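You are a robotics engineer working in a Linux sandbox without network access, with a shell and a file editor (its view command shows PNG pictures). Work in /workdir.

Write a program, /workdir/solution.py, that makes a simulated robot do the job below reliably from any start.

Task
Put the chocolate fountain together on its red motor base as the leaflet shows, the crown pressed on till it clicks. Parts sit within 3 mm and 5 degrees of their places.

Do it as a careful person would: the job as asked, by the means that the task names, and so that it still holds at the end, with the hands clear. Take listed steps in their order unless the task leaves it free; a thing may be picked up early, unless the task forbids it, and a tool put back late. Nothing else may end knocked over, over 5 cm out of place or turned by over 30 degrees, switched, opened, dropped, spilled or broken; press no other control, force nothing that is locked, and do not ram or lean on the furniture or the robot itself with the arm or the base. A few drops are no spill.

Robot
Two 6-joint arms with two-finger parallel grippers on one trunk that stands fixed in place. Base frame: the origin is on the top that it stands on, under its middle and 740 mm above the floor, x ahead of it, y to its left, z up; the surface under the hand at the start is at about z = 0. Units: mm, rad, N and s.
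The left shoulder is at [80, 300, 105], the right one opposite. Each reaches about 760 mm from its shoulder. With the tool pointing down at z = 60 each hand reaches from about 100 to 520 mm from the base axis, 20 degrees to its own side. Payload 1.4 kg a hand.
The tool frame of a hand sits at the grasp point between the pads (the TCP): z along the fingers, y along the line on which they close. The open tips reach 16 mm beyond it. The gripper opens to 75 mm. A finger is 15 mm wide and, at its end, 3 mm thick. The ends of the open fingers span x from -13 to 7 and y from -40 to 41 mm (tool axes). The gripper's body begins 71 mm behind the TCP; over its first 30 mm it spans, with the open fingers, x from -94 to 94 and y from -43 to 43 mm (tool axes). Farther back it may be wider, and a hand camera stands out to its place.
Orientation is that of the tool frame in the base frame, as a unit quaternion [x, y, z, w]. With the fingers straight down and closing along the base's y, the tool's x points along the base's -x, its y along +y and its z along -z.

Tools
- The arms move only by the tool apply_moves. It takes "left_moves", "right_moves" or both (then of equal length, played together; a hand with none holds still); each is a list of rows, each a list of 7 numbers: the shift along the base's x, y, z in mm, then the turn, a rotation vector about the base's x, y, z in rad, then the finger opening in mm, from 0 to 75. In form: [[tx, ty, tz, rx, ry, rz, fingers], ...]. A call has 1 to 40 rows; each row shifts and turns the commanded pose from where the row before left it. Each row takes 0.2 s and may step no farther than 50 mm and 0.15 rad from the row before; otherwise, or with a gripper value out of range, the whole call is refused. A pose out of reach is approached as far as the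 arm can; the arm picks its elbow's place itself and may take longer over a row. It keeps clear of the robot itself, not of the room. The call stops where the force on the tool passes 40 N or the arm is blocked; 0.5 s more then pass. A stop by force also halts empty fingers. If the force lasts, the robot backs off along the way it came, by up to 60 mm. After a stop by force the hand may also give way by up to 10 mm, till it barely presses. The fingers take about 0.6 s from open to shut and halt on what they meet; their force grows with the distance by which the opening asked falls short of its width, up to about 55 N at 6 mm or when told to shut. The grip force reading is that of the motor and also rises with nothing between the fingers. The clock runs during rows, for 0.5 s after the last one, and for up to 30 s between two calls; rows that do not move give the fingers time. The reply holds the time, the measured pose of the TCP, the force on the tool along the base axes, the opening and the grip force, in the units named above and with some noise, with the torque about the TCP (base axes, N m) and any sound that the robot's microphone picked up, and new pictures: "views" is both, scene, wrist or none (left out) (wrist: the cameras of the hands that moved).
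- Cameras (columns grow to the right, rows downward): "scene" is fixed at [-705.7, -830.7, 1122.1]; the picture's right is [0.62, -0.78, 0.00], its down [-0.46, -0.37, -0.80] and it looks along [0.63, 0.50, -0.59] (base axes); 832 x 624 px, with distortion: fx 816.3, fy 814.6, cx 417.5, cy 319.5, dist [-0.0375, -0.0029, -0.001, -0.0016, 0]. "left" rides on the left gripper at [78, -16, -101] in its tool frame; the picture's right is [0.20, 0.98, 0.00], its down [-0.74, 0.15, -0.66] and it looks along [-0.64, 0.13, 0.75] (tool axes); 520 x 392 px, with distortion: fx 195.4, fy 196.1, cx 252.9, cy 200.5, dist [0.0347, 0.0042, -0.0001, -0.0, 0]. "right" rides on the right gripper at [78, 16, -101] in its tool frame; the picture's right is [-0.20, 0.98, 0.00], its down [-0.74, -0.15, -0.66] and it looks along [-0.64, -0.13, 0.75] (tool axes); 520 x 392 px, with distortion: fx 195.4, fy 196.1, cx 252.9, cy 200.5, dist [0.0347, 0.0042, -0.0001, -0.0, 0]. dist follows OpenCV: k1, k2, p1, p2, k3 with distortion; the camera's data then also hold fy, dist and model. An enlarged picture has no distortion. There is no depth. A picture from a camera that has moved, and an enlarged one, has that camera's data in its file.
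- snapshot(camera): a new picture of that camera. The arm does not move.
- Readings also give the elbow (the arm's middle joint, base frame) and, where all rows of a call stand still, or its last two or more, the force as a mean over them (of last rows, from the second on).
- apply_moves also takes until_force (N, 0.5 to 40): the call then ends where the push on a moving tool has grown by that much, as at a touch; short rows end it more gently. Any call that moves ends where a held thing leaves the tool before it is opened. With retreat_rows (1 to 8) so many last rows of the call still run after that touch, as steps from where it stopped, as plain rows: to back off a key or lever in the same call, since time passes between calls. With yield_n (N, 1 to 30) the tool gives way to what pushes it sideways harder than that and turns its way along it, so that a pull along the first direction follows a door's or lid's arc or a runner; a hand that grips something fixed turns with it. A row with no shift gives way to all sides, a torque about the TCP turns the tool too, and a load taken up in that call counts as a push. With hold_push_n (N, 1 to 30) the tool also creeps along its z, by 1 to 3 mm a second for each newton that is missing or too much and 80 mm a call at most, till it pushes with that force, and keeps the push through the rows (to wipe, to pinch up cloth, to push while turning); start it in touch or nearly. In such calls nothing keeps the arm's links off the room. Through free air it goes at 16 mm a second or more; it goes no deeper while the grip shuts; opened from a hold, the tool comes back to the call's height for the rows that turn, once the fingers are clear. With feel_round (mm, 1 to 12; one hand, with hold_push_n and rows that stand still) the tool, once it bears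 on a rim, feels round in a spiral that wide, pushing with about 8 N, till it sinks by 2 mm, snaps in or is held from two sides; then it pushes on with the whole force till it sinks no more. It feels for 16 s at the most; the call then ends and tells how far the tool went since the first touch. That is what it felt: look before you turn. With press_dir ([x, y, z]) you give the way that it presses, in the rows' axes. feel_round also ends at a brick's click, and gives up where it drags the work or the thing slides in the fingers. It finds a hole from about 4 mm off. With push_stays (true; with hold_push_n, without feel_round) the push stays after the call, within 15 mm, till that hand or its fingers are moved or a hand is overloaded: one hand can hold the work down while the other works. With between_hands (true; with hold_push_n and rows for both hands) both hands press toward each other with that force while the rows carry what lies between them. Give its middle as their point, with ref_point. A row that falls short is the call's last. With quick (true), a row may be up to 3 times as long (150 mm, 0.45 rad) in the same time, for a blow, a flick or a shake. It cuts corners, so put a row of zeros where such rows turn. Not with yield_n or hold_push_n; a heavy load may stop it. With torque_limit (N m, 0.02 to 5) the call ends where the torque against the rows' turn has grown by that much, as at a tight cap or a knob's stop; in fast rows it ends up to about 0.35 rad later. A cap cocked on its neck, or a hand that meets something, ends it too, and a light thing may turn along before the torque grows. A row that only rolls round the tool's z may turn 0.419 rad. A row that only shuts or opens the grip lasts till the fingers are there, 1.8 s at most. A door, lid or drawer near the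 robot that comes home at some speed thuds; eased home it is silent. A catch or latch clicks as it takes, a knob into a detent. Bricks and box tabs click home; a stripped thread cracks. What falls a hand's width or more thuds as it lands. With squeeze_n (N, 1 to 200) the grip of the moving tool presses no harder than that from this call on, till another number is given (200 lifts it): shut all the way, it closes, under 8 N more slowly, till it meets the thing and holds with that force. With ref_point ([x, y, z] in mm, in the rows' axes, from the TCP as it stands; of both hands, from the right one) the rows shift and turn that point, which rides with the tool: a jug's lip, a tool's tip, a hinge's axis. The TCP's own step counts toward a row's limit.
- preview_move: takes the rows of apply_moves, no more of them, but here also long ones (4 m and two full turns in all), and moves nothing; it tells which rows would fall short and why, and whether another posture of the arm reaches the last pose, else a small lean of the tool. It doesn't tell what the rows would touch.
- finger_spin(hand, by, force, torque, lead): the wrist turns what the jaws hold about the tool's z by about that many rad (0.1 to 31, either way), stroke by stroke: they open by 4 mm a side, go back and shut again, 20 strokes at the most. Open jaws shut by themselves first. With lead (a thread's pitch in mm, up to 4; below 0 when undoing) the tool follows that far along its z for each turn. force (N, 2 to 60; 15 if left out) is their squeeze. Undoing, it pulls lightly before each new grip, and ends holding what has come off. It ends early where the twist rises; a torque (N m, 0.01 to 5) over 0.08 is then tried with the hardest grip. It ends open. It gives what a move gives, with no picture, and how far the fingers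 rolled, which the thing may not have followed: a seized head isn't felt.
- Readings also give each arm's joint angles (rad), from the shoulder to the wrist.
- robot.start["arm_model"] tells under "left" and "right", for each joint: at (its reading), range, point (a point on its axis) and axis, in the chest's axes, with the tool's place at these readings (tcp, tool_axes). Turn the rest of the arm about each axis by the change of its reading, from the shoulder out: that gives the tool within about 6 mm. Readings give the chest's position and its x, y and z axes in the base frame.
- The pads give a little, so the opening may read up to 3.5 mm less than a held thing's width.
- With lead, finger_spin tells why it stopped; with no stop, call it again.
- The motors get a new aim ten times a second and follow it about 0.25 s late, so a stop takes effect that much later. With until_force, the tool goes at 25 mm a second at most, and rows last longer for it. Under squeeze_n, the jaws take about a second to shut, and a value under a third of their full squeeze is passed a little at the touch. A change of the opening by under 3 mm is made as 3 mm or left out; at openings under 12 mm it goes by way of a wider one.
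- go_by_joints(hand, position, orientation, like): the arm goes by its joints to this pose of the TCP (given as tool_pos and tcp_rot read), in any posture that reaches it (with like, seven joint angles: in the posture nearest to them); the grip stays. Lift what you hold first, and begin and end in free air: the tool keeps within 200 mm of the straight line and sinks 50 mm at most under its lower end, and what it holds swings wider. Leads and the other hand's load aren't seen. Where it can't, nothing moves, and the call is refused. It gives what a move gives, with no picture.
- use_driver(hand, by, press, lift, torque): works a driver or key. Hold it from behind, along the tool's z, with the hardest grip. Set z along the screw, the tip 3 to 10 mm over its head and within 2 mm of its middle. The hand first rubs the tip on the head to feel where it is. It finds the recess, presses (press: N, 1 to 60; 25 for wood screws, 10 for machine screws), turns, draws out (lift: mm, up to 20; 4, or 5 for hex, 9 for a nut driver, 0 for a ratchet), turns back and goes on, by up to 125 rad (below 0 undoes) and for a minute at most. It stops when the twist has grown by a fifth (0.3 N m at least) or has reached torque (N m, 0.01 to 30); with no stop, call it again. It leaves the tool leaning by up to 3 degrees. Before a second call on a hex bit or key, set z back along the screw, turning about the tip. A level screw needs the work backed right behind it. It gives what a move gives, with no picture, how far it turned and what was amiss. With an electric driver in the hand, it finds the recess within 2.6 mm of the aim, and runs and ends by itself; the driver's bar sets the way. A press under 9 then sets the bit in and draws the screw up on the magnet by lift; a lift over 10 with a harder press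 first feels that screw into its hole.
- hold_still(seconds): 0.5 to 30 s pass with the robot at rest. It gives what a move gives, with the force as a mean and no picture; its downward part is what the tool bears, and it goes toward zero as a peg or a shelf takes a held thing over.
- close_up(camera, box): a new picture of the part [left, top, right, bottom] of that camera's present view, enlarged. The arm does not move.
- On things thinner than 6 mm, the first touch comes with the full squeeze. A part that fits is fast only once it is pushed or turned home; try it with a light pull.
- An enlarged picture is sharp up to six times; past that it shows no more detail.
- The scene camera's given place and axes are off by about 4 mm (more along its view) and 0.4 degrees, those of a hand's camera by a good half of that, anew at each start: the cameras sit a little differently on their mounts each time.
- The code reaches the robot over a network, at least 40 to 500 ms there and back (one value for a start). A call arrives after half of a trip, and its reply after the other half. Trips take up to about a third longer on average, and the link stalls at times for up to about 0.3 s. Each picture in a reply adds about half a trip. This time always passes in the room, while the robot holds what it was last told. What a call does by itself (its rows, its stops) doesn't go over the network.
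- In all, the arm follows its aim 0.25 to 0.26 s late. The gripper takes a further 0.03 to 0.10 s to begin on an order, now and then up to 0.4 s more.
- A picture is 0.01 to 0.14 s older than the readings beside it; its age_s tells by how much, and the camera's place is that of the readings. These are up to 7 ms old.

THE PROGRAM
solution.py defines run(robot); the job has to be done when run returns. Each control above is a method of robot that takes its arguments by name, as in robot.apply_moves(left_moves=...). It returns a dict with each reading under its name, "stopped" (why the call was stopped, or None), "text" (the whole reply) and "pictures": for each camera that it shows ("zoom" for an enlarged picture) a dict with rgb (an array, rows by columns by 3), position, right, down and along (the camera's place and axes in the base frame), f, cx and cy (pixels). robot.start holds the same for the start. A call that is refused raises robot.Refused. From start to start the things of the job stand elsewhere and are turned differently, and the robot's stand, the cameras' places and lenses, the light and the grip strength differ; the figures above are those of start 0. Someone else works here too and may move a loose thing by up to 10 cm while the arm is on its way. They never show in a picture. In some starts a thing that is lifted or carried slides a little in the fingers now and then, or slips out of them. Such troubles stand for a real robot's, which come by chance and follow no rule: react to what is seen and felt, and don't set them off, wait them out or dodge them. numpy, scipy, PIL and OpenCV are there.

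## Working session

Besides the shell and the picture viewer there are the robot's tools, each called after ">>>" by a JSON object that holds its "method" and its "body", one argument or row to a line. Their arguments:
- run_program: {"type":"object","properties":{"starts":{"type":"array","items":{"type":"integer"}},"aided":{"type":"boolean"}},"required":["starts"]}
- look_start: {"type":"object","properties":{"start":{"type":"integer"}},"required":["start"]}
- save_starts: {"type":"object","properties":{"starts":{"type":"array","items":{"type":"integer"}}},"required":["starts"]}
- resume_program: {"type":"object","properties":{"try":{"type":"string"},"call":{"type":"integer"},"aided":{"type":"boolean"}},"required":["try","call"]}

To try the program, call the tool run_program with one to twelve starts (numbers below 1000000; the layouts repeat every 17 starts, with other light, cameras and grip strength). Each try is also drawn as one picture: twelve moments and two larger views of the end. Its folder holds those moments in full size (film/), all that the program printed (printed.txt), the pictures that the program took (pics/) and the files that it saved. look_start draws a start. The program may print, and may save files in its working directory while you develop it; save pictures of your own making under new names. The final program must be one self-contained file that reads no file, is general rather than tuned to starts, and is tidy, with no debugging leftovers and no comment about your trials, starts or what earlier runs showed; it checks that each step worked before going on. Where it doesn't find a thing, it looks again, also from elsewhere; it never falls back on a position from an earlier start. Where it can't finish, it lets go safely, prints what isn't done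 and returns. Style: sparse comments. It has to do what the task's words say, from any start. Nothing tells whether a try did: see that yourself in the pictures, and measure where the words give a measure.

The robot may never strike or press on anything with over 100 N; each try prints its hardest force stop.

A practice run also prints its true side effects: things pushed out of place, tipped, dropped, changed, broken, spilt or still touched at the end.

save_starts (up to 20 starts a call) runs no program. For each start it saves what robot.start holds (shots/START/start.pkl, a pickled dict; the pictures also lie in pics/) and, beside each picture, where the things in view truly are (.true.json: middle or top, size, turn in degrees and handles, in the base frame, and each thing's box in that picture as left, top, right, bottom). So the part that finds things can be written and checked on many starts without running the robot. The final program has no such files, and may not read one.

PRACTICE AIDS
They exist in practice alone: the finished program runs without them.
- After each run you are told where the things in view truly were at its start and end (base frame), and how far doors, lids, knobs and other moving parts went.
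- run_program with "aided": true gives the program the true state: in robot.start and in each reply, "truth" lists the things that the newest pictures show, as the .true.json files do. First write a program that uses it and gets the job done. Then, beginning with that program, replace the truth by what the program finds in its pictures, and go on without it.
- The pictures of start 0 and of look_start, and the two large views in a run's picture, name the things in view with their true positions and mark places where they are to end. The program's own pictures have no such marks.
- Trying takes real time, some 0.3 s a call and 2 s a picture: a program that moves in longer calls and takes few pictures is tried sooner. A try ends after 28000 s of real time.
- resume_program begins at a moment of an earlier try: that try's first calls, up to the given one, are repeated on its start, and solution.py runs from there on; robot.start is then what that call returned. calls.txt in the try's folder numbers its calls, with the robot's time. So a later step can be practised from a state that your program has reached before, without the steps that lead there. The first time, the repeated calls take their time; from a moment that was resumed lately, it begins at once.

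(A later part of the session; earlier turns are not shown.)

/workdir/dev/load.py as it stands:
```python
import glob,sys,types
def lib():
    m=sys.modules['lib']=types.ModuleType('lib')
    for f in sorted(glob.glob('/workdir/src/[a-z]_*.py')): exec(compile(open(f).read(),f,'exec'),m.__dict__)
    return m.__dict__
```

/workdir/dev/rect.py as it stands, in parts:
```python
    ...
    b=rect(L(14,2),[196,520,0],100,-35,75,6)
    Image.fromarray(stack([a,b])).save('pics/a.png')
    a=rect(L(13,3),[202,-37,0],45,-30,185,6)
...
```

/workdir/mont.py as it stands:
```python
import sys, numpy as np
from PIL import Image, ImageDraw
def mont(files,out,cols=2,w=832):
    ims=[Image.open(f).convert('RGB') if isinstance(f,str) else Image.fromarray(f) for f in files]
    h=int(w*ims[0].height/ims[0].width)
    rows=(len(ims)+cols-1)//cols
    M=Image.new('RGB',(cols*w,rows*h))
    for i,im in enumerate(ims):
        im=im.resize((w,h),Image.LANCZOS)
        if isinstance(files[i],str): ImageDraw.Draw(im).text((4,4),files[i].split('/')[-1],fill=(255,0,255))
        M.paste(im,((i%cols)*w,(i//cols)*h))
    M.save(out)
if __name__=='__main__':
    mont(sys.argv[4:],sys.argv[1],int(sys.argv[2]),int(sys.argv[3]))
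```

>>> {"method": "run_program", "body": {
  "starts": [133,134,135,136,137,138,139,140,141,142,143,144]
}}

```text
start 133: the program ran to its end; ended at 879 s after 642 calls; force stops 0; side effects: none; picture: runs/062_start133/film.png
truly, at the start (base frame, mm): fountain motor base middle [239.0, 235.0, 51.0], turned -157.0 degrees; fountain basin middle [196.0, 520.0, 19.0], turned -5.0 degrees; fountain tower middle [455.0, 302.0, 77.0], turned -162.0 degrees; large fountain tier middle [182.0, 18.0, 17.0], turned -27.0 degrees; medium fountain tier middle [431.0, 54.0, 17.0], turned -161.0 degrees; small fountain tier middle [384.0, -72.0, 17.0], turned -80.0 degrees; fountain auger middle [360.0, 516.0, 11.0], turned 3.0 degrees; fountain crown middle [502.0, -72.0, 10.0], turned -101.0 degrees; black filter foam middle [425.0, -285.0, 45.0], turned -90.0 degrees; blue filter foam middle [425.0, -375.0, 45.0], turned -90.0 degrees; filter grid middle [285.0, -311.0, 50.0], turned -90.0 degrees; filter grid middle [285.0, -266.0, 50.0], turned -90.0 degrees; filter impeller middle [285.0, -359.0, 27.0], turned -90.0 degrees; drip stand middle [285.0, -315.0, 13.0], turned -90.0 degrees; carbon cartridge middle [425.0, -460.0, 45.0], turned -90.0 degrees; chocolate fountain leaflet middle [625.0, 193.0, 133.0], turned -90.0 degrees
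truly, at the end (base frame, mm): fountain motor base middle [239.0, 235.0, 51.0], turned -157.0 degrees; fountain basin middle [239.0, 235.0, 85.0], turned -65.0 degrees; fountain tower middle [238.0, 235.0, 146.0], turned -132.0 degrees; large fountain tier middle [239.0, 236.0, 130.0], turned 24.0 degrees; medium fountain tier middle [239.0, 236.0, 162.0], turned -153.0 degrees; small fountain tier middle [238.0, 235.0, 192.0], turned -50.0 degrees; fountain auger middle [239.0, 235.0, 168.0], turned 86.0 degrees; fountain crown middle [238.0, 235.0, 224.0], turned -154.0 degrees; filter case middle [285.0, -540.0, 60.0], turned -90.0 degrees; filter impeller middle [285.0, -359.0, 27.0], turned -90.0 degrees; filter grid middle [285.0, -311.0, 50.0], turned -90.0 degrees; carbon cartridge middle [425.0, -460.0, 45.0], turned -90.0 degrees; blue filter foam middle [425.0, -375.0, 45.0], turned -90.0 degrees; filter grid middle [285.0, -266.0, 50.0], turned -90.0 degrees; drip stand middle [285.0, -315.0, 13.0], turned -90.0 degrees; black filter foam middle [425.0, -285.0, 45.0], turned -90.0 degrees
Trying the crown again, because the crown slipped in the fingers.
The fountain is put together and its crown has clicked.

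start 134: the program ran to its end; ended at 755 s after 535 calls; force stops 0; side effects: none; picture: runs/062_start134/film.png
truly, at the start (base frame, mm): fountain motor base middle [328.0, 142.0, 51.0], turned -76.0 degrees; fountain basin middle [277.0, 362.0, 19.0], turned 103.0 degrees; fountain tower middle [442.0, 3.0, 77.0], turned -48.0 degrees; large fountain tier middle [154.0, -14.0, 17.0], turned 88.0 degrees; medium fountain tier middle [251.0, -170.0, 17.0], turned 167.0 degrees; small fountain tier middle [462.0, -131.0, 17.0], turned -113.0 degrees; fountain auger middle [482.0, 209.0, 11.0], turned -9.0 degrees; fountain crown middle [257.0, -276.0, 10.0], turned -83.0 degrees; black filter foam middle [425.0, -385.0, 45.0], turned -90.0 degrees; filter grid middle [285.0, -366.0, 50.0], turned -90.0 degrees; filter grid middle [285.0, -411.0, 50.0], turned -90.0 degrees; drip stand middle [285.0, -415.0, 13.0], turned -90.0 degrees; blue filter foam middle [425.0, -475.0, 45.0], turned -90.0 degrees; filter impeller middle [285.0, -459.0, 27.0], turned -90.0 degrees; carbon cartridge middle [425.0, -560.0, 45.0], turned -90.0 degrees; chocolate fountain leaflet middle [631.0, 95.0, 133.0], turned -88.0 degrees
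truly, at the end (base frame, mm): fountain motor base middle [328.0, 142.0, 51.0], turned -76.0 degrees; fountain basin middle [328.0, 143.0, 85.0], turned 33.0 degrees; fountain tower middle [328.0, 143.0, 146.0], turned -28.0 degrees; large fountain tier middle [329.0, 143.0, 130.0], turned 147.0 degrees; medium fountain tier middle [329.0, 143.0, 162.0], turned -153.0 degrees; small fountain tier middle [328.0, 144.0, 192.0], turned -92.0 degrees; fountain auger middle [328.0, 143.0, 168.0], turned -13.0 degrees; fountain crown middle [328.0, 143.0, 224.0], turned -43.0 degrees; filter grid middle [285.0, -411.0, 50.0], turned -90.0 degrees; filter grid middle [285.0, -366.0, 50.0], turned -90.0 degrees; filter impeller middle [285.0, -459.0, 27.0], turned -90.0 degrees; drip stand middle [285.0, -415.0, 13.0], turned -90.0 degrees; blue filter foam middle [425.0, -475.0, 45.0], turned -90.0 degrees; black filter foam middle [425.0, -385.0, 45.0], turned -90.0 degrees; carbon cartridge middle [425.0, -560.0, 45.0], turned -90.0 degrees; filter case middle [285.0, -640.0, 60.0], turned -90.0 degrees
The fountain is put together and its crown has clicked.

start 135: the program ran to its end; ended at 767 s after 528 calls; force stops 0; side effects: none; picture: runs/062_start135/film.png
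truly, at the start (base frame, mm): fountain motor base middle [231.0, -104.0, 51.0], turned 81.0 degrees; fountain basin middle [168.0, 133.0, 19.0], turned -74.0 degrees; fountain tower middle [370.0, -102.0, 77.0], turned -176.0 degrees; large fountain tier middle [196.0, -287.0, 17.0], turned -104.0 degrees; medium fountain tier middle [436.0, -472.0, 17.0], turned 149.0 degrees; small fountain tier middle [349.0, -258.0, 17.0], turned -59.0 degrees; fountain auger middle [362.0, 125.0, 11.0], turned 3.0 degrees; fountain crown middle [242.0, -422.0, 10.0], turned -1.0 degrees; chocolate fountain leaflet middle [580.0, -129.0, 133.0], turned -92.0 degrees; black filter foam middle [375.0, -635.0, 45.0], turned -90.0 degrees; filter grid middle [235.0, -616.0, 50.0], turned -90.0 degrees; filter grid middle [235.0, -661.0, 50.0], turned -90.0 degrees; drip stand middle [235.0, -665.0, 13.0], turned -90.0 degrees; blue filter foam middle [375.0, -725.0, 45.0], turned -90.0 degrees
truly, at the end (base frame, mm): fountain motor base middle [231.0, -104.0, 51.0], turned 81.0 degrees; fountain basin middle [231.0, -104.0, 85.0], turned -105.0 degrees; fountain tower middle [231.0, -104.0, 146.0], turned -118.0 degrees; large fountain tier middle [230.0, -104.0, 130.0], turned -21.0 degrees; medium fountain tier middle [230.0, -104.0, 162.0], turned -139.0 degrees; small fountain tier middle [230.0, -104.0, 192.0], turned -49.0 degrees; fountain auger middle [230.0, -103.0, 168.0], turned -59.0 degrees; fountain crown middle [231.0, -104.0, 224.0], turned 119.0 degrees; filter grid middle [235.0, -616.0, 50.0], turned -90.0 degrees; filter grid middle [235.0, -661.0, 50.0], turned -90.0 degrees; black filter foam middle [375.0, -635.0, 45.0], turned -90.0 degrees; drip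 stand middle [235.0, -665.0, 13.0], turned -90.0 degrees; filter impeller middle [235.0, -709.0, 27.0], turned -90.0 degrees; blue filter foam middle [375.0, -725.0, 45.0], turned -90.0 degrees; carbon cartridge middle [375.0, -810.0, 45.0], turned -90.0 degrees
The fountain is put together and its crown has clicked.

start 136: the program ran to its end; ended at 759 s after 558 calls; force stops 0; side effects: none; picture: runs/062_start136/film.png
truly, at the start (base frame, mm): fountain motor base middle [421.0, 123.0, 51.0], turned 3.0 degrees; fountain basin middle [263.0, 355.0, 19.0], turned 56.0 degrees; fountain tower middle [249.0, 188.0, 77.0], turned 126.0 degrees; large fountain tier middle [222.0, -20.0, 17.0], turned 34.0 degrees; medium fountain tier middle [294.0, -258.0, 17.0], turned 140.0 degrees; small fountain tier middle [371.0, -41.0, 17.0], turned 116.0 degrees; fountain auger middle [477.0, 298.0, 11.0], turned 7.0 degrees; fountain crown middle [577.0, -210.0, 10.0], turned 4.0 degrees; black filter foam middle [425.0, -385.0, 45.0], turned -90.0 degrees; filter grid middle [285.0, -366.0, 50.0], turned -90.0 degrees; filter grid middle [285.0, -411.0, 50.0], turned -90.0 degrees; drip stand middle [285.0, -415.0, 13.0], turned -90.0 degrees; blue filter foam middle [425.0, -475.0, 45.0], turned -90.0 degrees; filter impeller middle [285.0, -459.0, 27.0], turned -90.0 degrees; chocolate fountain leaflet middle [624.0, 145.0, 133.0], turned -91.0 degrees; carbon cartridge middle [425.0, -560.0, 45.0], turned -90.0 degrees
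truly, at the end (base frame, mm): fountain motor base middle [421.0, 123.0, 51.0], turned 3.0 degrees; fountain basin middle [422.0, 123.0, 85.0], turned -4.0 degrees; fountain tower middle [421.0, 122.0, 146.0], turned 106.0 degrees; medium fountain tier middle [421.0, 123.0, 162.0], turned -179.0 degrees; small fountain tier middle [421.0, 122.0, 192.0], turned 105.0 degrees; fountain auger middle [421.0, 122.0, 168.0], turned -13.0 degrees; fountain crown middle [421.0, 122.0, 224.0], turned 32.0 degrees; filter grid middle [285.0, -411.0, 50.0], turned -90.0 degrees; filter grid middle [285.0, -366.0, 50.0], turned -90.0 degrees; filter impeller middle [285.0, -459.0, 27.0], turned -90.0 degrees; drip stand middle [285.0, -415.0, 13.0], turned -90.0 degrees; blue filter foam middle [425.0, -475.0, 45.0], turned -90.0 degrees; black filter foam middle [425.0, -385.0, 45.0], turned -90.0 degrees; carbon cartridge middle [425.0, -560.0, 45.0], turned -90.0 degrees; filter case middle [285.0, -640.0, 60.0], turned -90.0 degrees; filter lid middle [425.0, -755.0, 28.0], turned -90.0 degrees
The fountain is put together and its crown has clicked.

start 137: the program ran to its end; ended at 3701 s after 1031 calls; force stops 0; side effects: none; picture: runs/062_start137/film.png
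truly, at the start (base frame, mm): fountain motor base middle [306.0, 423.0, 51.0], turned -97.0 degrees; fountain basin middle [188.0, 643.0, 19.0], turned 29.0 degrees; fountain tower middle [466.0, 373.0, 77.0], turned 22.0 degrees; large fountain tier middle [359.0, 217.0, 17.0], turned -101.0 degrees; medium fountain tier middle [90.0, 121.0, 17.0], turned -155.0 degrees; small fountain tier middle [338.0, 84.0, 17.0], turned 72.0 degrees; fountain auger middle [387.0, 683.0, 11.0], turned -36.0 degrees; fountain crown middle [464.0, 252.0, 10.0], turned 89.0 degrees; carbon cartridge middle [425.0, -260.0, 45.0], turned -90.0 degrees; blue filter foam middle [425.0, -175.0, 45.0], turned -90.0 degrees; filter case middle [285.0, -340.0, 60.0], turned -90.0 degrees; filter lid middle [425.0, -455.0, 28.0], turned -90.0 degrees; black filter foam middle [425.0, -85.0, 45.0], turned -90.0 degrees; filter grid middle [285.0, -111.0, 50.0], turned -90.0 degrees; aquarium filter leaflet middle [631.0, -340.0, 133.0], turned -90.0 degrees; drip stand middle [285.0, -115.0, 13.0], turned -90.0 degrees
truly, at the end (base frame, mm): fountain motor base middle [306.0, 423.0, 51.0], turned -97.0 degrees; fountain basin middle [305.0, 422.0, 85.0], turned -24.0 degrees; fountain tower middle [305.0, 423.0, 146.0], turned 52.0 degrees; large fountain tier middle [306.0, 422.0, 130.0], turned -81.0 degrees; medium fountain tier middle [305.0, 423.0, 162.0], turned -96.0 degrees; small fountain tier middle [305.0, 422.0, 192.0], turned 131.0 degrees; fountain auger middle [387.0, 683.0, 11.0], turned -36.0 degrees; fountain crown middle [464.0, 252.0, 10.0], turned 89.0 degrees; filter case middle [285.0, -340.0, 60.0], turned -90.0 degrees; filter lid middle [425.0, -455.0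, 28.0], turned -90.0 degrees; carbon cartridge middle [425.0, -260.0, 45.0], turned -90.0 degrees; filter impeller middle [285.0, -159.0, 27.0], turned -90.0 degrees; blue filter foam middle [425.0, -175.0, 45.0], turned -90.0 degrees; filter grid middle [285.0, -111.0, 50.0], turned -90.0 degrees
Trying the auger again, because the auger is nowhere to be seen.
Trying the auger again, because the auger is nowhere to be seen.
Trying the auger again, because the auger is nowhere to be seen.
Trying the auger again, because the auger is nowhere to be seen.
Trying the auger again, because the auger is nowhere to be seen.
Trying the auger again, because the auger is nowhere to be seen.
Trying the auger again, because the auger is nowhere to be seen.
Trying the auger again, because the auger is nowhere to be seen.
Trying the auger again, because the auger is nowhere to be seen.
Trying the auger again, because the auger is nowhere to be seen.
Trying the auger again, because the auger is nowhere to be seen.
Trying the auger again, because the auger is nowhere to be seen.
Trying the auger again, because the auger is nowhere to be seen.
Trying the auger again, because the auger is nowhere to be seen.
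Stopped, because the auger is nowhere to be seen. Not put on: auger, crown.

start 138: the program ran to its end; ended at 734 s after 644 calls; force stops 0; side effects: none; picture: runs/062_start138/film.png
truly, at the start (base frame, mm): fountain motor base middle [387.0, 240.0, 51.0], turned -108.0 degrees; fountain basin middle [218.0, 485.0, 19.0], turned 122.0 degrees; fountain tower middle [334.0, 63.0, 77.0], turned 170.0 degrees; large fountain tier middle [198.0, 61.0, 17.0], turned 104.0 degrees; medium fountain tier middle [218.0, -104.0, 17.0], turned -7.0 degrees; small fountain tier middle [440.0, 49.0, 17.0], turned 155.0 degrees; fountain auger middle [454.0, 460.0, 11.0], turned 15.0 degrees; fountain crown middle [332.0, -148.0, 10.0], turned 56.0 degrees; black filter foam middle [425.0, -285.0, 45.0], turned -90.0 degrees; blue filter foam middle [425.0, -375.0, 45.0], turned -90.0 degrees; filter grid middle [285.0, -311.0, 50.0], turned -90.0 degrees; filter grid middle [285.0, -266.0, 50.0], turned -90.0 degrees; filter impeller middle [285.0, -359.0, 27.0], turned -90.0 degrees; drip stand middle [285.0, -315.0, 13.0], turned -90.0 degrees; carbon cartridge middle [425.0, -460.0, 45.0], turned -90.0 degrees; chocolate fountain leaflet middle [628.0, 273.0, 133.0], turned -87.0 degrees
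truly, at the end (base frame, mm): fountain motor base middle [387.0, 240.0, 51.0], turned -108.0 degrees; fountain basin middle [386.0, 240.0, 85.0], turned 62.0 degrees; fountain tower middle [386.0, 240.0, 146.0], turned -160.0 degrees; large fountain tier middle [385.0, 240.0, 130.0], turned 131.0 degrees; medium fountain tier middle [386.0, 240.0, 162.0], turned 53.0 degrees; small fountain tier middle [386.0, 240.0, 192.0], turned 165.0 degrees; fountain auger middle [387.0, 240.0, 168.0], turned 7.0 degrees; fountain crown middle [386.0, 240.0, 224.0], turned 106.0 degrees; filter impeller middle [285.0, -359.0, 27.0], turned -90.0 degrees; filter case middle [285.0, -540.0, 60.0], turned -90.0 degrees; filter grid middle [285.0, -311.0, 50.0], turned -90.0 degrees; carbon cartridge middle [425.0, -460.0, 45.0], turned -90.0 degrees; filter grid middle [285.0, -266.0, 50.0], turned -90.0 degrees; blue filter foam middle [425.0, -375.0, 45.0], turned -90.0 degrees; drip stand middle [285.0, -315.0, 13.0], turned -90.0 degrees; filter lid middle [425.0, -655.0, 28.0], turned -90.0 degrees
The fountain is put together and its crown has clicked.

start 139: the program ran to its end; ended at 686 s after 474 calls; force stops 0; side effects: none; picture: runs/062_start139/film.png
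truly, at the start (base frame, mm): fountain motor base middle [211.0, 12.0, 51.0], turned 1.0 degrees; fountain basin middle [227.0, 270.0, 19.0], turned -90.0 degrees; fountain tower middle [413.0, -91.0, 77.0], turned -48.0 degrees; large fountain tier middle [159.0, -162.0, 17.0], turned -151.0 degrees; medium fountain tier middle [291.0, -350.0, 17.0], turned 37.0 degrees; small fountain tier middle [507.0, -297.0, 17.0], turned -107.0 degrees; fountain auger middle [441.0, 290.0, 11.0], turned -11.0 degrees; fountain crown middle [408.0, -361.0, 10.0], turned -14.0 degrees; black filter foam middle [425.0, -485.0, 45.0], turned -90.0 degrees; filter grid middle [285.0, -466.0, 50.0], turned -90.0 degrees; filter grid middle [285.0, -511.0, 50.0], turned -90.0 degrees; drip stand middle [285.0, -515.0, 13.0], turned -90.0 degrees; blue filter foam middle [425.0, -575.0, 45.0], turned -90.0 degrees; filter impeller middle [285.0, -559.0, 27.0], turned -90.0 degrees; chocolate fountain leaflet middle [622.0, 50.0, 133.0], turned -86.0 degrees; carbon cartridge middle [425.0, -660.0, 45.0], turned -90.0 degrees
truly, at the end (base frame, mm): fountain basin middle [211.0, 12.0, 85.0], turned 180.0 degrees; fountain tower middle [212.0, 13.0, 146.0], turned -18.0 degrees; large fountain tier middle [212.0, 12.0, 130.0], turned 170.0 degrees; medium fountain tier middle [212.0, 13.0, 162.0], turned 137.0 degrees; small fountain tier middle [211.0, 12.0, 192.0], turned -43.0 degrees; fountain auger middle [211.0, 13.0, 168.0], turned -43.0 degrees; fountain crown middle [212.0, 13.0, 224.0], turned 55.0 degrees; filter grid middle [285.0, -466.0, 50.0], turned -90.0 degrees; filter grid middle [285.0, -511.0, 50.0], turned -90.0 degrees; filter impeller middle [285.0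, -559.0, 27.0], turned -90.0 degrees; drip stand middle [285.0, -515.0, 13.0], turned -90.0 degrees; black filter foam middle [425.0, -485.0, 45.0], turned -90.0 degrees; blue filter foam middle [425.0, -575.0, 45.0], turned -90.0 degrees; carbon cartridge middle [425.0, -660.0, 45.0], turned -90.0 degrees; filter case middle [285.0, -740.0, 60.0], turned -90.0 degrees
The fountain is put together and its crown has clicked.

start 140: the program ran to its end; ended at 875 s after 628 calls; force stops 0; side effects: none; picture: runs/062_start140/film.png
truly, at the start (base frame, mm): fountain motor base middle [275.0, 188.0, 51.0], turned 153.0 degrees; fountain basin middle [326.0, 415.0, 19.0], turned -5.0 degrees; fountain tower middle [434.0, 88.0, 77.0], turned -167.0 degrees; large fountain tier middle [239.0, -90.0, 17.0], turned -128.0 degrees; medium fountain tier middle [281.0, -264.0, 17.0], turned -144.0 degrees; small fountain tier middle [510.0, -248.0, 17.0], turned -8.0 degrees; fountain auger middle [457.0, 321.0, 11.0], turned 0.0 degrees; fountain crown middle [396.0, -87.0, 10.0], turned 130.0 degrees; black filter foam middle [425.0, -385.0, 45.0], turned -90.0 degrees; filter grid middle [285.0, -366.0, 50.0], turned -90.0 degrees; filter grid middle [285.0, -411.0, 50.0], turned -90.0 degrees; drip stand middle [285.0, -415.0, 13.0], turned -90.0 degrees; blue filter foam middle [425.0, -475.0, 45.0], turned -90.0 degrees; filter impeller middle [285.0, -459.0, 27.0], turned -90.0 degrees; chocolate fountain leaflet middle [596.0, 136.0, 133.0], turned -94.0 degrees; carbon cartridge middle [425.0, -560.0, 45.0], turned -90.0 degrees
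truly, at the end (base frame, mm): fountain motor base middle [275.0, 188.0, 51.0], turned 153.0 degrees; fountain basin middle [276.0, 188.0, 85.0], turned -53.0 degrees; fountain tower middle [276.0, 189.0, 146.0], turned -154.0 degrees; large fountain tier middle [276.0, 190.0, 130.0], turned -88.0 degrees; medium fountain tier middle [275.0, 188.0, 162.0], turned -107.0 degrees; small fountain tier middle [276.0, 190.0, 192.0], turned 42.0 degrees; fountain auger middle [275.0, 187.0, 168.0], turned -5.0 degrees; fountain crown middle [276.0, 189.0, 224.0], turned 149.0 degrees; filter grid middle [285.0, -411.0, 50.0], turned -90.0 degrees; filter grid middle [285.0, -366.0, 50.0], turned -90.0 degrees; filter impeller middle [285.0, -459.0, 27.0], turned -90.0 degrees; drip stand middle [285.0, -415.0, 13.0], turned -90.0 degrees; blue filter foam middle [425.0, -475.0, 45.0], turned -90.0 degrees; black filter foam middle [425.0, -385.0, 45.0], turned -90.0 degrees; carbon cartridge middle [425.0, -560.0, 45.0], turned -90.0 degrees; filter case middle [285.0, -640.0, 60.0], turned -90.0 degrees
Trying the basin again, because the basin slipped out of the fingers.
The fountain is put together and its crown has clicked.

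start 141: the program ran to its end; ended at 789 s after 556 calls; force stops 0; side effects: none; picture: runs/062_start141/film.png
truly, at the start (base frame, mm): fountain motor base middle [297.0, 206.0, 51.0], turned -19.0 degrees; fountain basin middle [306.0, 479.0, 19.0], turned -27.0 degrees; fountain tower middle [422.0, 65.0, 77.0], turned 73.0 degrees; large fountain tier middle [234.0, 14.0, 17.0], turned 58.0 degrees; medium fountain tier middle [200.0, -166.0, 17.0], turned 164.0 degrees; small fountain tier middle [487.0, -64.0, 17.0], turned -21.0 degrees; fountain auger middle [464.0, 394.0, 11.0], turned -11.0 degrees; fountain crown middle [477.0, 146.0, 10.0], turned 0.0 degrees; black filter foam middle [425.0, -285.0, 45.0], turned -90.0 degrees; blue filter foam middle [425.0, -375.0, 45.0], turned -90.0 degrees; filter grid middle [285.0, -311.0, 50.0], turned -90.0 degrees; filter grid middle [285.0, -266.0, 50.0], turned -90.0 degrees; filter impeller middle [285.0, -359.0, 27.0], turned -90.0 degrees; drip stand middle [285.0, -315.0, 13.0], turned -90.0 degrees; carbon cartridge middle [425.0, -460.0, 45.0], turned -90.0 degrees; chocolate fountain leaflet middle [633.0, 261.0, 133.0], turned -90.0 degrees
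truly, at the end (base frame, mm): fountain motor base middle [239.0, 151.0, 51.0], turned -16.0 degrees; fountain basin middle [239.0, 151.0, 85.0], turned -98.0 degrees; fountain tower middle [239.0, 151.0, 146.0], turned 103.0 degrees; large fountain tier middle [239.0, 151.0, 130.0], turned 67.0 degrees; medium fountain tier middle [239.0, 151.0, 162.0], turned -166.0 degrees; small fountain tier middle [239.0, 151.0, 192.0], turned -21.0 degrees; fountain auger middle [238.0, 151.0, 168.0], turned -4.0 degrees; fountain crown middle [239.0, 151.0, 224.0], turned 0.0 degrees; filter impeller middle [285.0, -359.0, 27.0], turned -90.0 degrees; filter grid middle [285.0, -311.0, 50.0], turned -90.0 degrees; filter case middle [285.0, -540.0, 60.0], turned -90.0 degrees; carbon cartridge middle [425.0, -460.0, 45.0], turned -90.0 degrees; filter grid middle [285.0, -266.0, 50.0], turned -90.0 degrees; blue filter foam middle [425.0, -375.0, 45.0], turned -90.0 degrees; drip stand middle [285.0, -315.0, 13.0], turned -90.0 degrees; black filter foam middle [425.0, -285.0, 45.0], turned -90.0 degrees
Trying the basin again, because the base is not where it should be.
The fountain is put together and its crown has clicked.

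start 142: the program ran to its end; ended at 748 s after 574 calls; force stops 0; side effects: none; picture: runs/062_start142/film.png
truly, at the start (base frame, mm): fountain motor base middle [320.0, 220.0, 51.0], turned -90.0 degrees; fountain basin middle [296.0, 444.0, 19.0], turned 92.0 degrees; fountain tower middle [456.0, 123.0, 77.0], turned -121.0 degrees; large fountain tier middle [106.0, 137.0, 17.0], turned 159.0 degrees; medium fountain tier middle [213.0, -97.0, 17.0], turned -169.0 degrees; small fountain tier middle [453.0, -23.0, 17.0], turned -135.0 degrees; fountain auger middle [489.0, 395.0, 11.0], turned 3.0 degrees; fountain crown middle [287.0, 15.0, 10.0], turned -1.0 degrees; black filter foam middle [425.0, -285.0, 45.0], turned -90.0 degrees; blue filter foam middle [425.0, -375.0, 45.0], turned -90.0 degrees; filter grid middle [285.0, -311.0, 50.0], turned -90.0 degrees; filter grid middle [285.0, -266.0, 50.0], turned -90.0 degrees; filter impeller middle [285.0, -359.0, 27.0], turned -90.0 degrees; drip stand middle [285.0, -315.0, 13.0], turned -90.0 degrees; carbon cartridge middle [425.0, -460.0, 45.0], turned -90.0 degrees; chocolate fountain leaflet middle [633.0, 257.0, 133.0], turned -88.0 degrees
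truly, at the end (base frame, mm): fountain motor base middle [320.0, 220.0, 51.0], turned -90.0 degrees; fountain basin middle [320.0, 219.0, 85.0], turned 53.0 degrees; fountain tower middle [320.0, 219.0, 146.0], turned -122.0 degrees; large fountain tier middle [320.0, 219.0, 130.0], turned 148.0 degrees; medium fountain tier middle [320.0, 218.0, 162.0], turned -119.0 degrees; small fountain tier middle [321.0, 219.0, 192.0], turned -115.0 degrees; fountain auger middle [319.0, 220.0, 168.0], turned -12.0 degrees; fountain crown middle [320.0, 219.0, 224.0], turned 29.0 degrees; filter case middle [285.0, -540.0, 60.0], turned -90.0 degrees; carbon cartridge middle [425.0, -460.0, 45.0], turned -90.0 degrees; blue filter foam middle [425.0, -375.0, 45.0], turned -90.0 degrees; drip stand middle [285.0, -315.0, 13.0], turned -90.0 degrees; filter lid middle [425.0, -655.0, 28.0], turned -90.0 degrees; aquarium filter leaflet middle [631.0, -540.0, 133.0], turned -90.0 degrees
The fountain is put together and its crown has clicked.

start 143: the program ran to its end; ended at 680 s after 544 calls; force stops 0; side effects: none; picture: runs/062_start143/film.png
truly, at the start (base frame, mm): fountain motor base middle [320.0, -100.0, 51.0], turned -92.0 degrees; fountain basin middle [220.0, 108.0, 19.0], turned 25.0 degrees; fountain tower middle [302.0, -410.0, 77.0], turned -2.0 degrees; large fountain tier middle [377.0, -266.0, 17.0], turned 7.0 degrees; medium fountain tier middle [216.0, -299.0, 17.0], turned -5.0 degrees; small fountain tier middle [561.0, -336.0, 17.0], turned -58.0 degrees; fountain auger middle [455.0, 131.0, 11.0], turned 1.0 degrees; fountain crown middle [467.0, -135.0, 10.0], turned 13.0 degrees; filter grid middle [285.0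, -566.0, 50.0], turned -90.0 degrees; black filter foam middle [425.0, -585.0, 45.0], turned -90.0 degrees; filter grid middle [285.0, -611.0, 50.0], turned -90.0 degrees; chocolate fountain leaflet middle [618.0, -23.0, 133.0], turned -87.0 degrees; drip stand middle [285.0, -615.0, 13.0], turned -90.0 degrees; blue filter foam middle [425.0, -675.0, 45.0], turned -90.0 degrees; filter impeller middle [285.0, -659.0, 27.0], turned -90.0 degrees
truly, at the end (base frame, mm): fountain motor base middle [320.0, -100.0, 51.0], turned -92.0 degrees; fountain basin middle [321.0, -100.0, 85.0], turned -5.0 degrees; fountain tower middle [322.0, -99.0, 146.0], turned 68.0 degrees; large fountain tier middle [322.0, -99.0, 130.0], turned -3.0 degrees; medium fountain tier middle [321.0, -99.0, 162.0], turned 5.0 degrees; small fountain tier middle [321.0, -99.0, 192.0], turned -17.0 degrees; fountain auger middle [320.0, -100.0, 168.0], turned -53.0 degrees; fountain crown middle [322.0, -99.0, 224.0], turned 23.0 degrees; filter grid middle [285.0, -566.0, 50.0], turned -90.0 degrees; filter grid middle [285.0, -611.0, 50.0], turned -90.0 degrees; drip stand middle [285.0, -615.0, 13.0], turned -90.0 degrees; black filter foam middle [425.0, -585.0, 45.0], turned -90.0 degrees; filter impeller middle [285.0, -659.0, 27.0], turned -90.0 degrees; blue filter foam middle [425.0, -675.0, 45.0], turned -90.0 degrees; carbon cartridge middle [425.0, -760.0, 45.0], turned -90.0 degrees
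The fountain is put together and its crown has clicked.

start 144: the program ran to its end; ended at 840 s after 612 calls; force stops 0; side effects: none; picture: runs/062_start144/film.png
truly, at the start (base frame, mm): fountain motor base middle [379.0, 229.0, 51.0], turned -86.0 degrees; fountain basin middle [278.0, 442.0, 19.0], turned -151.0 degrees; fountain tower middle [206.0, 162.0, 77.0], turned 111.0 degrees; large fountain tier middle [181.0, 22.0, 17.0], turned -34.0 degrees; medium fountain tier middle [129.0, -151.0, 17.0], turned 90.0 degrees; small fountain tier middle [359.0, -43.0, 17.0], turned -21.0 degrees; fountain auger middle [448.0, 413.0, 11.0], turned -6.0 degrees; fountain crown middle [390.0, -187.0, 10.0], turned 118.0 degrees; black filter foam middle [425.0, -285.0, 45.0], turned -90.0 degrees; blue filter foam middle [425.0, -375.0, 45.0], turned -90.0 degrees; filter grid middle [285.0, -311.0, 50.0], turned -90.0 degrees; filter grid middle [285.0, -266.0, 50.0], turned -90.0 degrees; filter impeller middle [285.0, -359.0, 27.0], turned -90.0 degrees; drip stand middle [285.0, -315.0, 13.0], turned -90.0 degrees; carbon cartridge middle [425.0, -460.0, 45.0], turned -90.0 degrees; chocolate fountain leaflet middle [632.0, 166.0, 133.0], turned -89.0 degrees
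truly, at the end (base frame, mm): fountain motor base middle [379.0, 229.0, 51.0], turned -86.0 degrees; fountain basin middle [379.0, 230.0, 85.0], turned 149.0 degrees; fountain tower middle [379.0, 230.0, 146.0], turned 120.0 degrees; large fountain tier middle [379.0, 231.0, 130.0], turned 6.0 degrees; medium fountain tier middle [379.0, 231.0, 162.0], turned 170.0 degrees; small fountain tier middle [378.0, 230.0, 192.0], turned 20.0 degrees; fountain auger middle [378.0, 230.0, 168.0], turned 8.0 degrees; fountain crown middle [379.0, 230.0, 224.0], turned 178.0 degrees; filter case middle [285.0, -540.0, 60.0], turned -90.0 degrees; filter impeller middle [285.0, -359.0, 27.0], turned -90.0 degrees; filter grid middle [285.0, -311.0, 50.0], turned -90.0 degrees; carbon cartridge middle [425.0, -460.0, 45.0], turned -90.0 degrees; filter grid middle [285.0, -266.0, 50.0], turned -90.0 degrees; blue filter foam middle [425.0, -375.0, 45.0], turned -90.0 degrees; drip stand middle [285.0, -315.0, 13.0], turned -90.0 degrees; black filter foam middle [425.0, -285.0, 45.0], turned -90.0 degrees
The fountain is put together and its crown has clicked.
```

View /workdir/runs/062_start137/film.png

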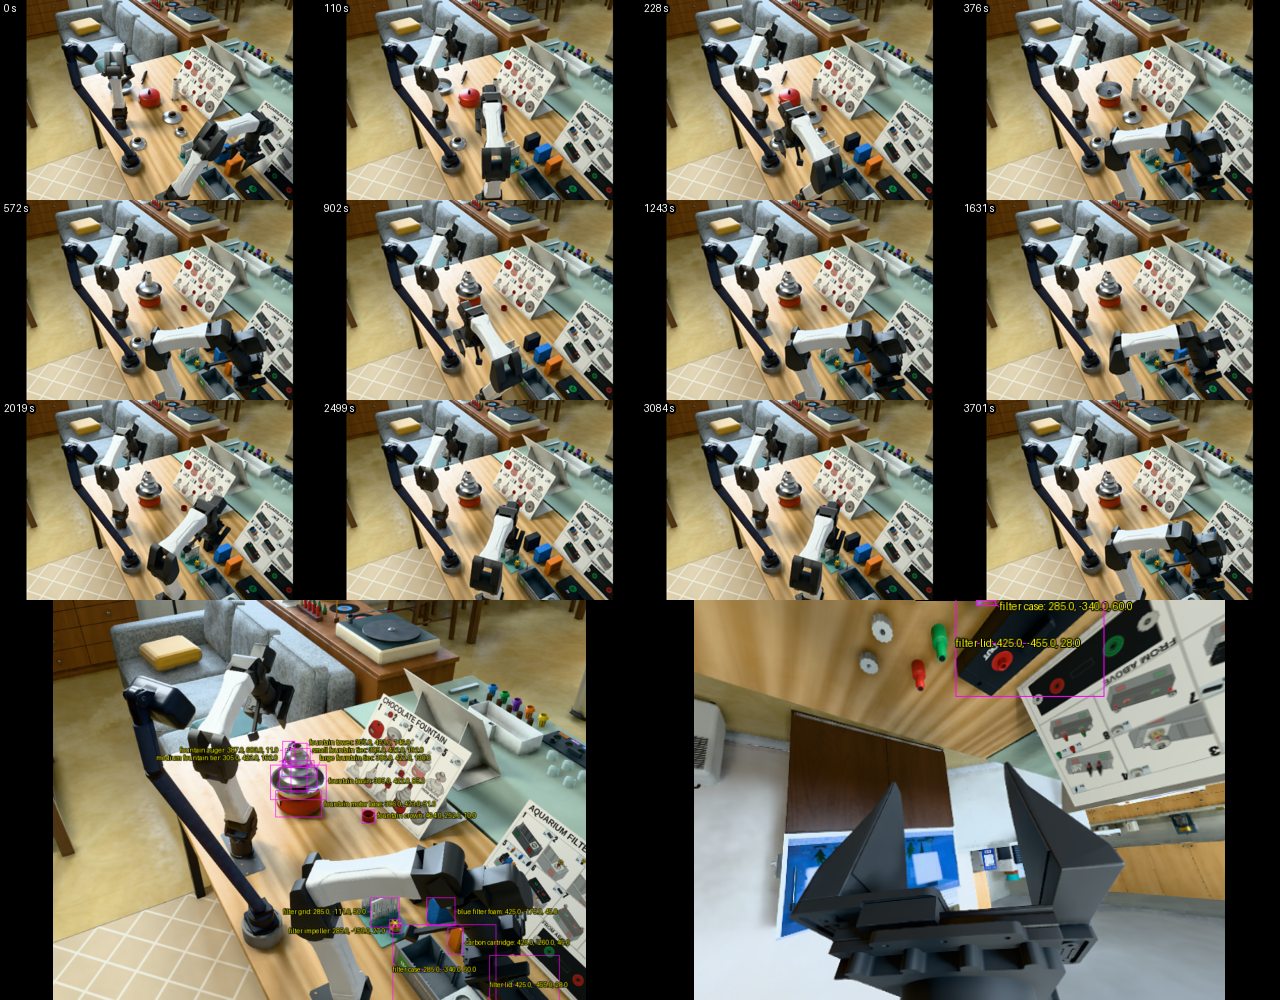

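```bash
cd /workdir; cmp solution.py dev/bak/solution_062.py && echo same; ls runs/062_start137/pics | grep png | sort -n | head -40 | tr '\n' ' '; echo; ls runs/062_start137/pics | grep png | sort -n | tail -30 | tr '\n' ' '; ls runs/062_start136/film; ls dev
```

```text
same
000_left.png 000_right.png 000_scene.png 006_zoom.png 009_left.png 010_zoom.png 014_left.png 017_left.png 022_right.png 023_zoom.png 027_right.png 030_right.png 033_zoom.png 036_left.png 037_zoom.png 040_left.png 043_left.png 045_left.png 048_left.png 052_right.png 053_zoom.png 056_right.png 059_right.png 061_right.png 064_right.png 067_zoom.png 069_zoom.png 072_zoom.png 074_zoom.png 078_zoom.png 083_zoom.png 084_zoom.png 085_zoom.png 086_zoom.png 087_zoom.png 088_zoom.png 091_zoom.png 092_zoom.png 093_zoom.png 095_zoom.png 
1040_left.png 1043_right.png 1044_zoom.png 1046_right.png 1048_right.png 1050_right.png 1052_right.png 1054_zoom.png 1055_zoom.png 1057_left.png 1058_zoom.png 1060_left.png 1062_left.png 1065_right.png 1066_zoom.png 1068_right.png 1070_right.png 1072_zoom.png 1074_left.png 1075_zoom.png 1078_left.png 1080_left.png 1082_left.png 1084_left.png 1087_right.png 1088_zoom.png 1090_right.png 1092_right.png 1094_right.png 1096_right.png 00_0s.png
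01_71s.png
02_97s.png
03_139s.png
04_182s.png
05_220s.png
06_279s.png
07_333s.png
08_419s.png
09_531s.png
10_626s.png
11_759s.png
__pycache__
at.py
b2.py
bak
build.py
built.py
bundle.py
c1.py
c2.py
c3.py
c4.py
c5.py
cfg.json
cfg_std.json
crop.py
d1.py
d2.py
d3.py
d4.py
d5.py
d6.py
d7.py
d8.py
dbg.py
dbg2.py
dbg3.py
devlog.py
dry.py
dryr.py
drys.py
ed.py
ends.py
err1.pkl
err1.py
err1.txt
err2.py
err3.py
exp_close.py
exp_finger.py
exp_fric.py
exp_gather.py
exp_peek.py
exp_press.py
exp_short.py
exp_state.py
exp_stiff.py
exp_survey.py
fake.py
fr1.py
fr2.py
fr3.py
inject.py
kin0.py
lastzooms.py
lg.py
load.py
maps.py
mem.py
par.sh
plot.py
prof.py
raw1.py
reach.py
rect.py
rp.py
rq.py
rq_all.txt
s1.py
s2.py
s3.py
s4.py
s5.py
s6.py
show.py
sm.py
surveys.txt
sv.py
t1.py
t114.py
t115.py
t115b.py
t115c.py
t2.py
t3.py
t72.py
t93.py
tip1.py
tip2.py
tip3.py
tmap.py
tmap2.py
tmap3.py
unused.py
util.py
v1.py
v2.py
v3.py
wrap.py
zone.py
```

```bash
cd /workdir && python - <<'EOF'
import cv2,numpy as np,json
r='runs/062_start137/pics/'
names=['006_zoom','017_left','043_left','045_left','048_left','1062_left','1080_left','1082_left','1084_left']
t=[]
for n in names:
    im=cv2.imread(r+n+'.png'); print(n,im.shape)
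    im=cv2.resize(im,(520,392)); cv2.putText(im,n,(5,385),0,0.6,(255,255,0),2); t.append(im)
cv2.imwrite('pics/a.png',np.vstack([np.hstack(t[i:i+3]) for i in range(0,9,3)]))
EOF
cat dev/t114.py; cat dev/sv.py; cat dev/surveys.txt | head -50; cat dev/util.py | head -60
```

```text
006_zoom (627, 832, 3)
017_left (392, 520, 3)
043_left (392, 520, 3)
045_left (392, 520, 3)
048_left (392, 520, 3)
1062_left (392, 520, 3)
1080_left (392, 520, 3)
1082_left (392, 520, 3)
1084_left (392, 520, 3)
from rq import *
s=sys.argv[1];job=pickle.load(open('/workdir/shots/rq%s.pkl'%s,'rb'))
T=truth_bodies(truth_of(job.n));t=T['auger'];print('true',t.middle,t.axis,'base off',job.base.body.foot-T['base'].foot)
t=t.moved(shift=level(job.base.body.foot-T['base'].foot))
part=job.parts['auger'];others=[p.body for p in job.known([part])];f=part.body
def parts(v,b):
    m=fit(v,[b],[12,12,1.5,.01,.01,.06],others);b=m.bodies[0];p,ba=likeness(v,b,np.zeros((1,3)),others)
    return 'sc %.2f n%d paint %.2f bare %.2f al %.2f'%(m.score,m.count,p[0],ba[0],auger_likeness(v,b))
for i,v in enumerate(job.views):
    if v.sees(t.cloud(15),others).mean()>.3:
        S=sightings(v,'auger',others,True)[:2]
        print(i,'TRUE clear %.2f'%v.sees(t.cloud(15),others).mean(),parts(v,t),'| rev',parts(v,resting('auger',t.middle,-t.axis)),'vote %.2f'%vote(v,t,others),[('%.2f'%m,b.middle[:2].round().tolist()) for m,b in S])
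for i,v in enumerate(job.views):
    if v.sees(f.cloud(15),others).mean()>.3: print(i,'FOUND',parts(v,f),'vote %.2f'%vote(v,f,others))
from fake import *
import glob
def data(s): return pickle.load(open(glob.glob('/workdir/runs/03[34]_start%d/survey.pkl'%s)[0],'rb'))
def truth(d):
    T={}
    for r in [d['start']]+[r for _,_,r in d['shots']]:
        for t in r.get('truth') or []: T[t['name']+str(np.round(t['centre'],-1))]=t
    return list(T.values())
34 36 37 38 39 40 44 50 51 52 53 54 55 58 59 60 61 62 63 64 65 66 67 68 69 70 71 72 73 74 75 76 77 78 79 80 82 84 85 86 87 88 90 91 97 98 99 100 101 102 103 104 105 106 107 108 109 110 111 112 113 114 115 116 117 119 120
import sys,pickle,json,time
sys.path.insert(0,'/workdir');sys.path.insert(0,'/workdir/dev')
from load import lib
from mont import mont
G=lib()
globals().update({k:v for k,v in G.items() if k[:2]!='__'})
from PIL import Image
np.set_printoptions(precision=2,suppress=True,linewidth=170)
NAMES={'fountain motor base':'base','fountain basin':'basin','fountain tower':'tower','large fountain tier':'large','medium fountain tier':'medium','small fountain tier':'small','fountain auger':'auger','fountain crown':'crown'}
def truth_bodies(T):
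    out={}
    for t in T:
        if t['name'] in NAMES:
            n=NAMES[t['name']];c=np.array(t['centre'])
            if n=='auger' and t['tilt']>80:
                y=rad(t['yaw']);a=np.array([np.sin(y),-np.cos(y),0]);out[n]=Body(n,c-80*a,a)
            else: out[n]=Body(n,[c[0],c[1],t['foot_top_z'][0]])
    return out
def pose(r,s): return np.array(r[s+'_tool_pos']),Rotation.from_quat(r[s+'_tcp_rot']).as_matrix()
def draw(view,bodies,others=(),z=2,im=None,col=(0,255,0),pitch=3.):
    if im is None: im=cv2.resize(view.rgb,None,fx=z,fy=z,interpolation=cv2.INTER_CUBIC)
    L=Outline(view,bodies,others,np.zeros(3),pitch)
    for u in L.uv: cv2.circle(im,tuple(np.rint(((u+.5)*z-.5)*16).astype(int)),14,col,-1,cv2.LINE_AA,4)
    return im
```

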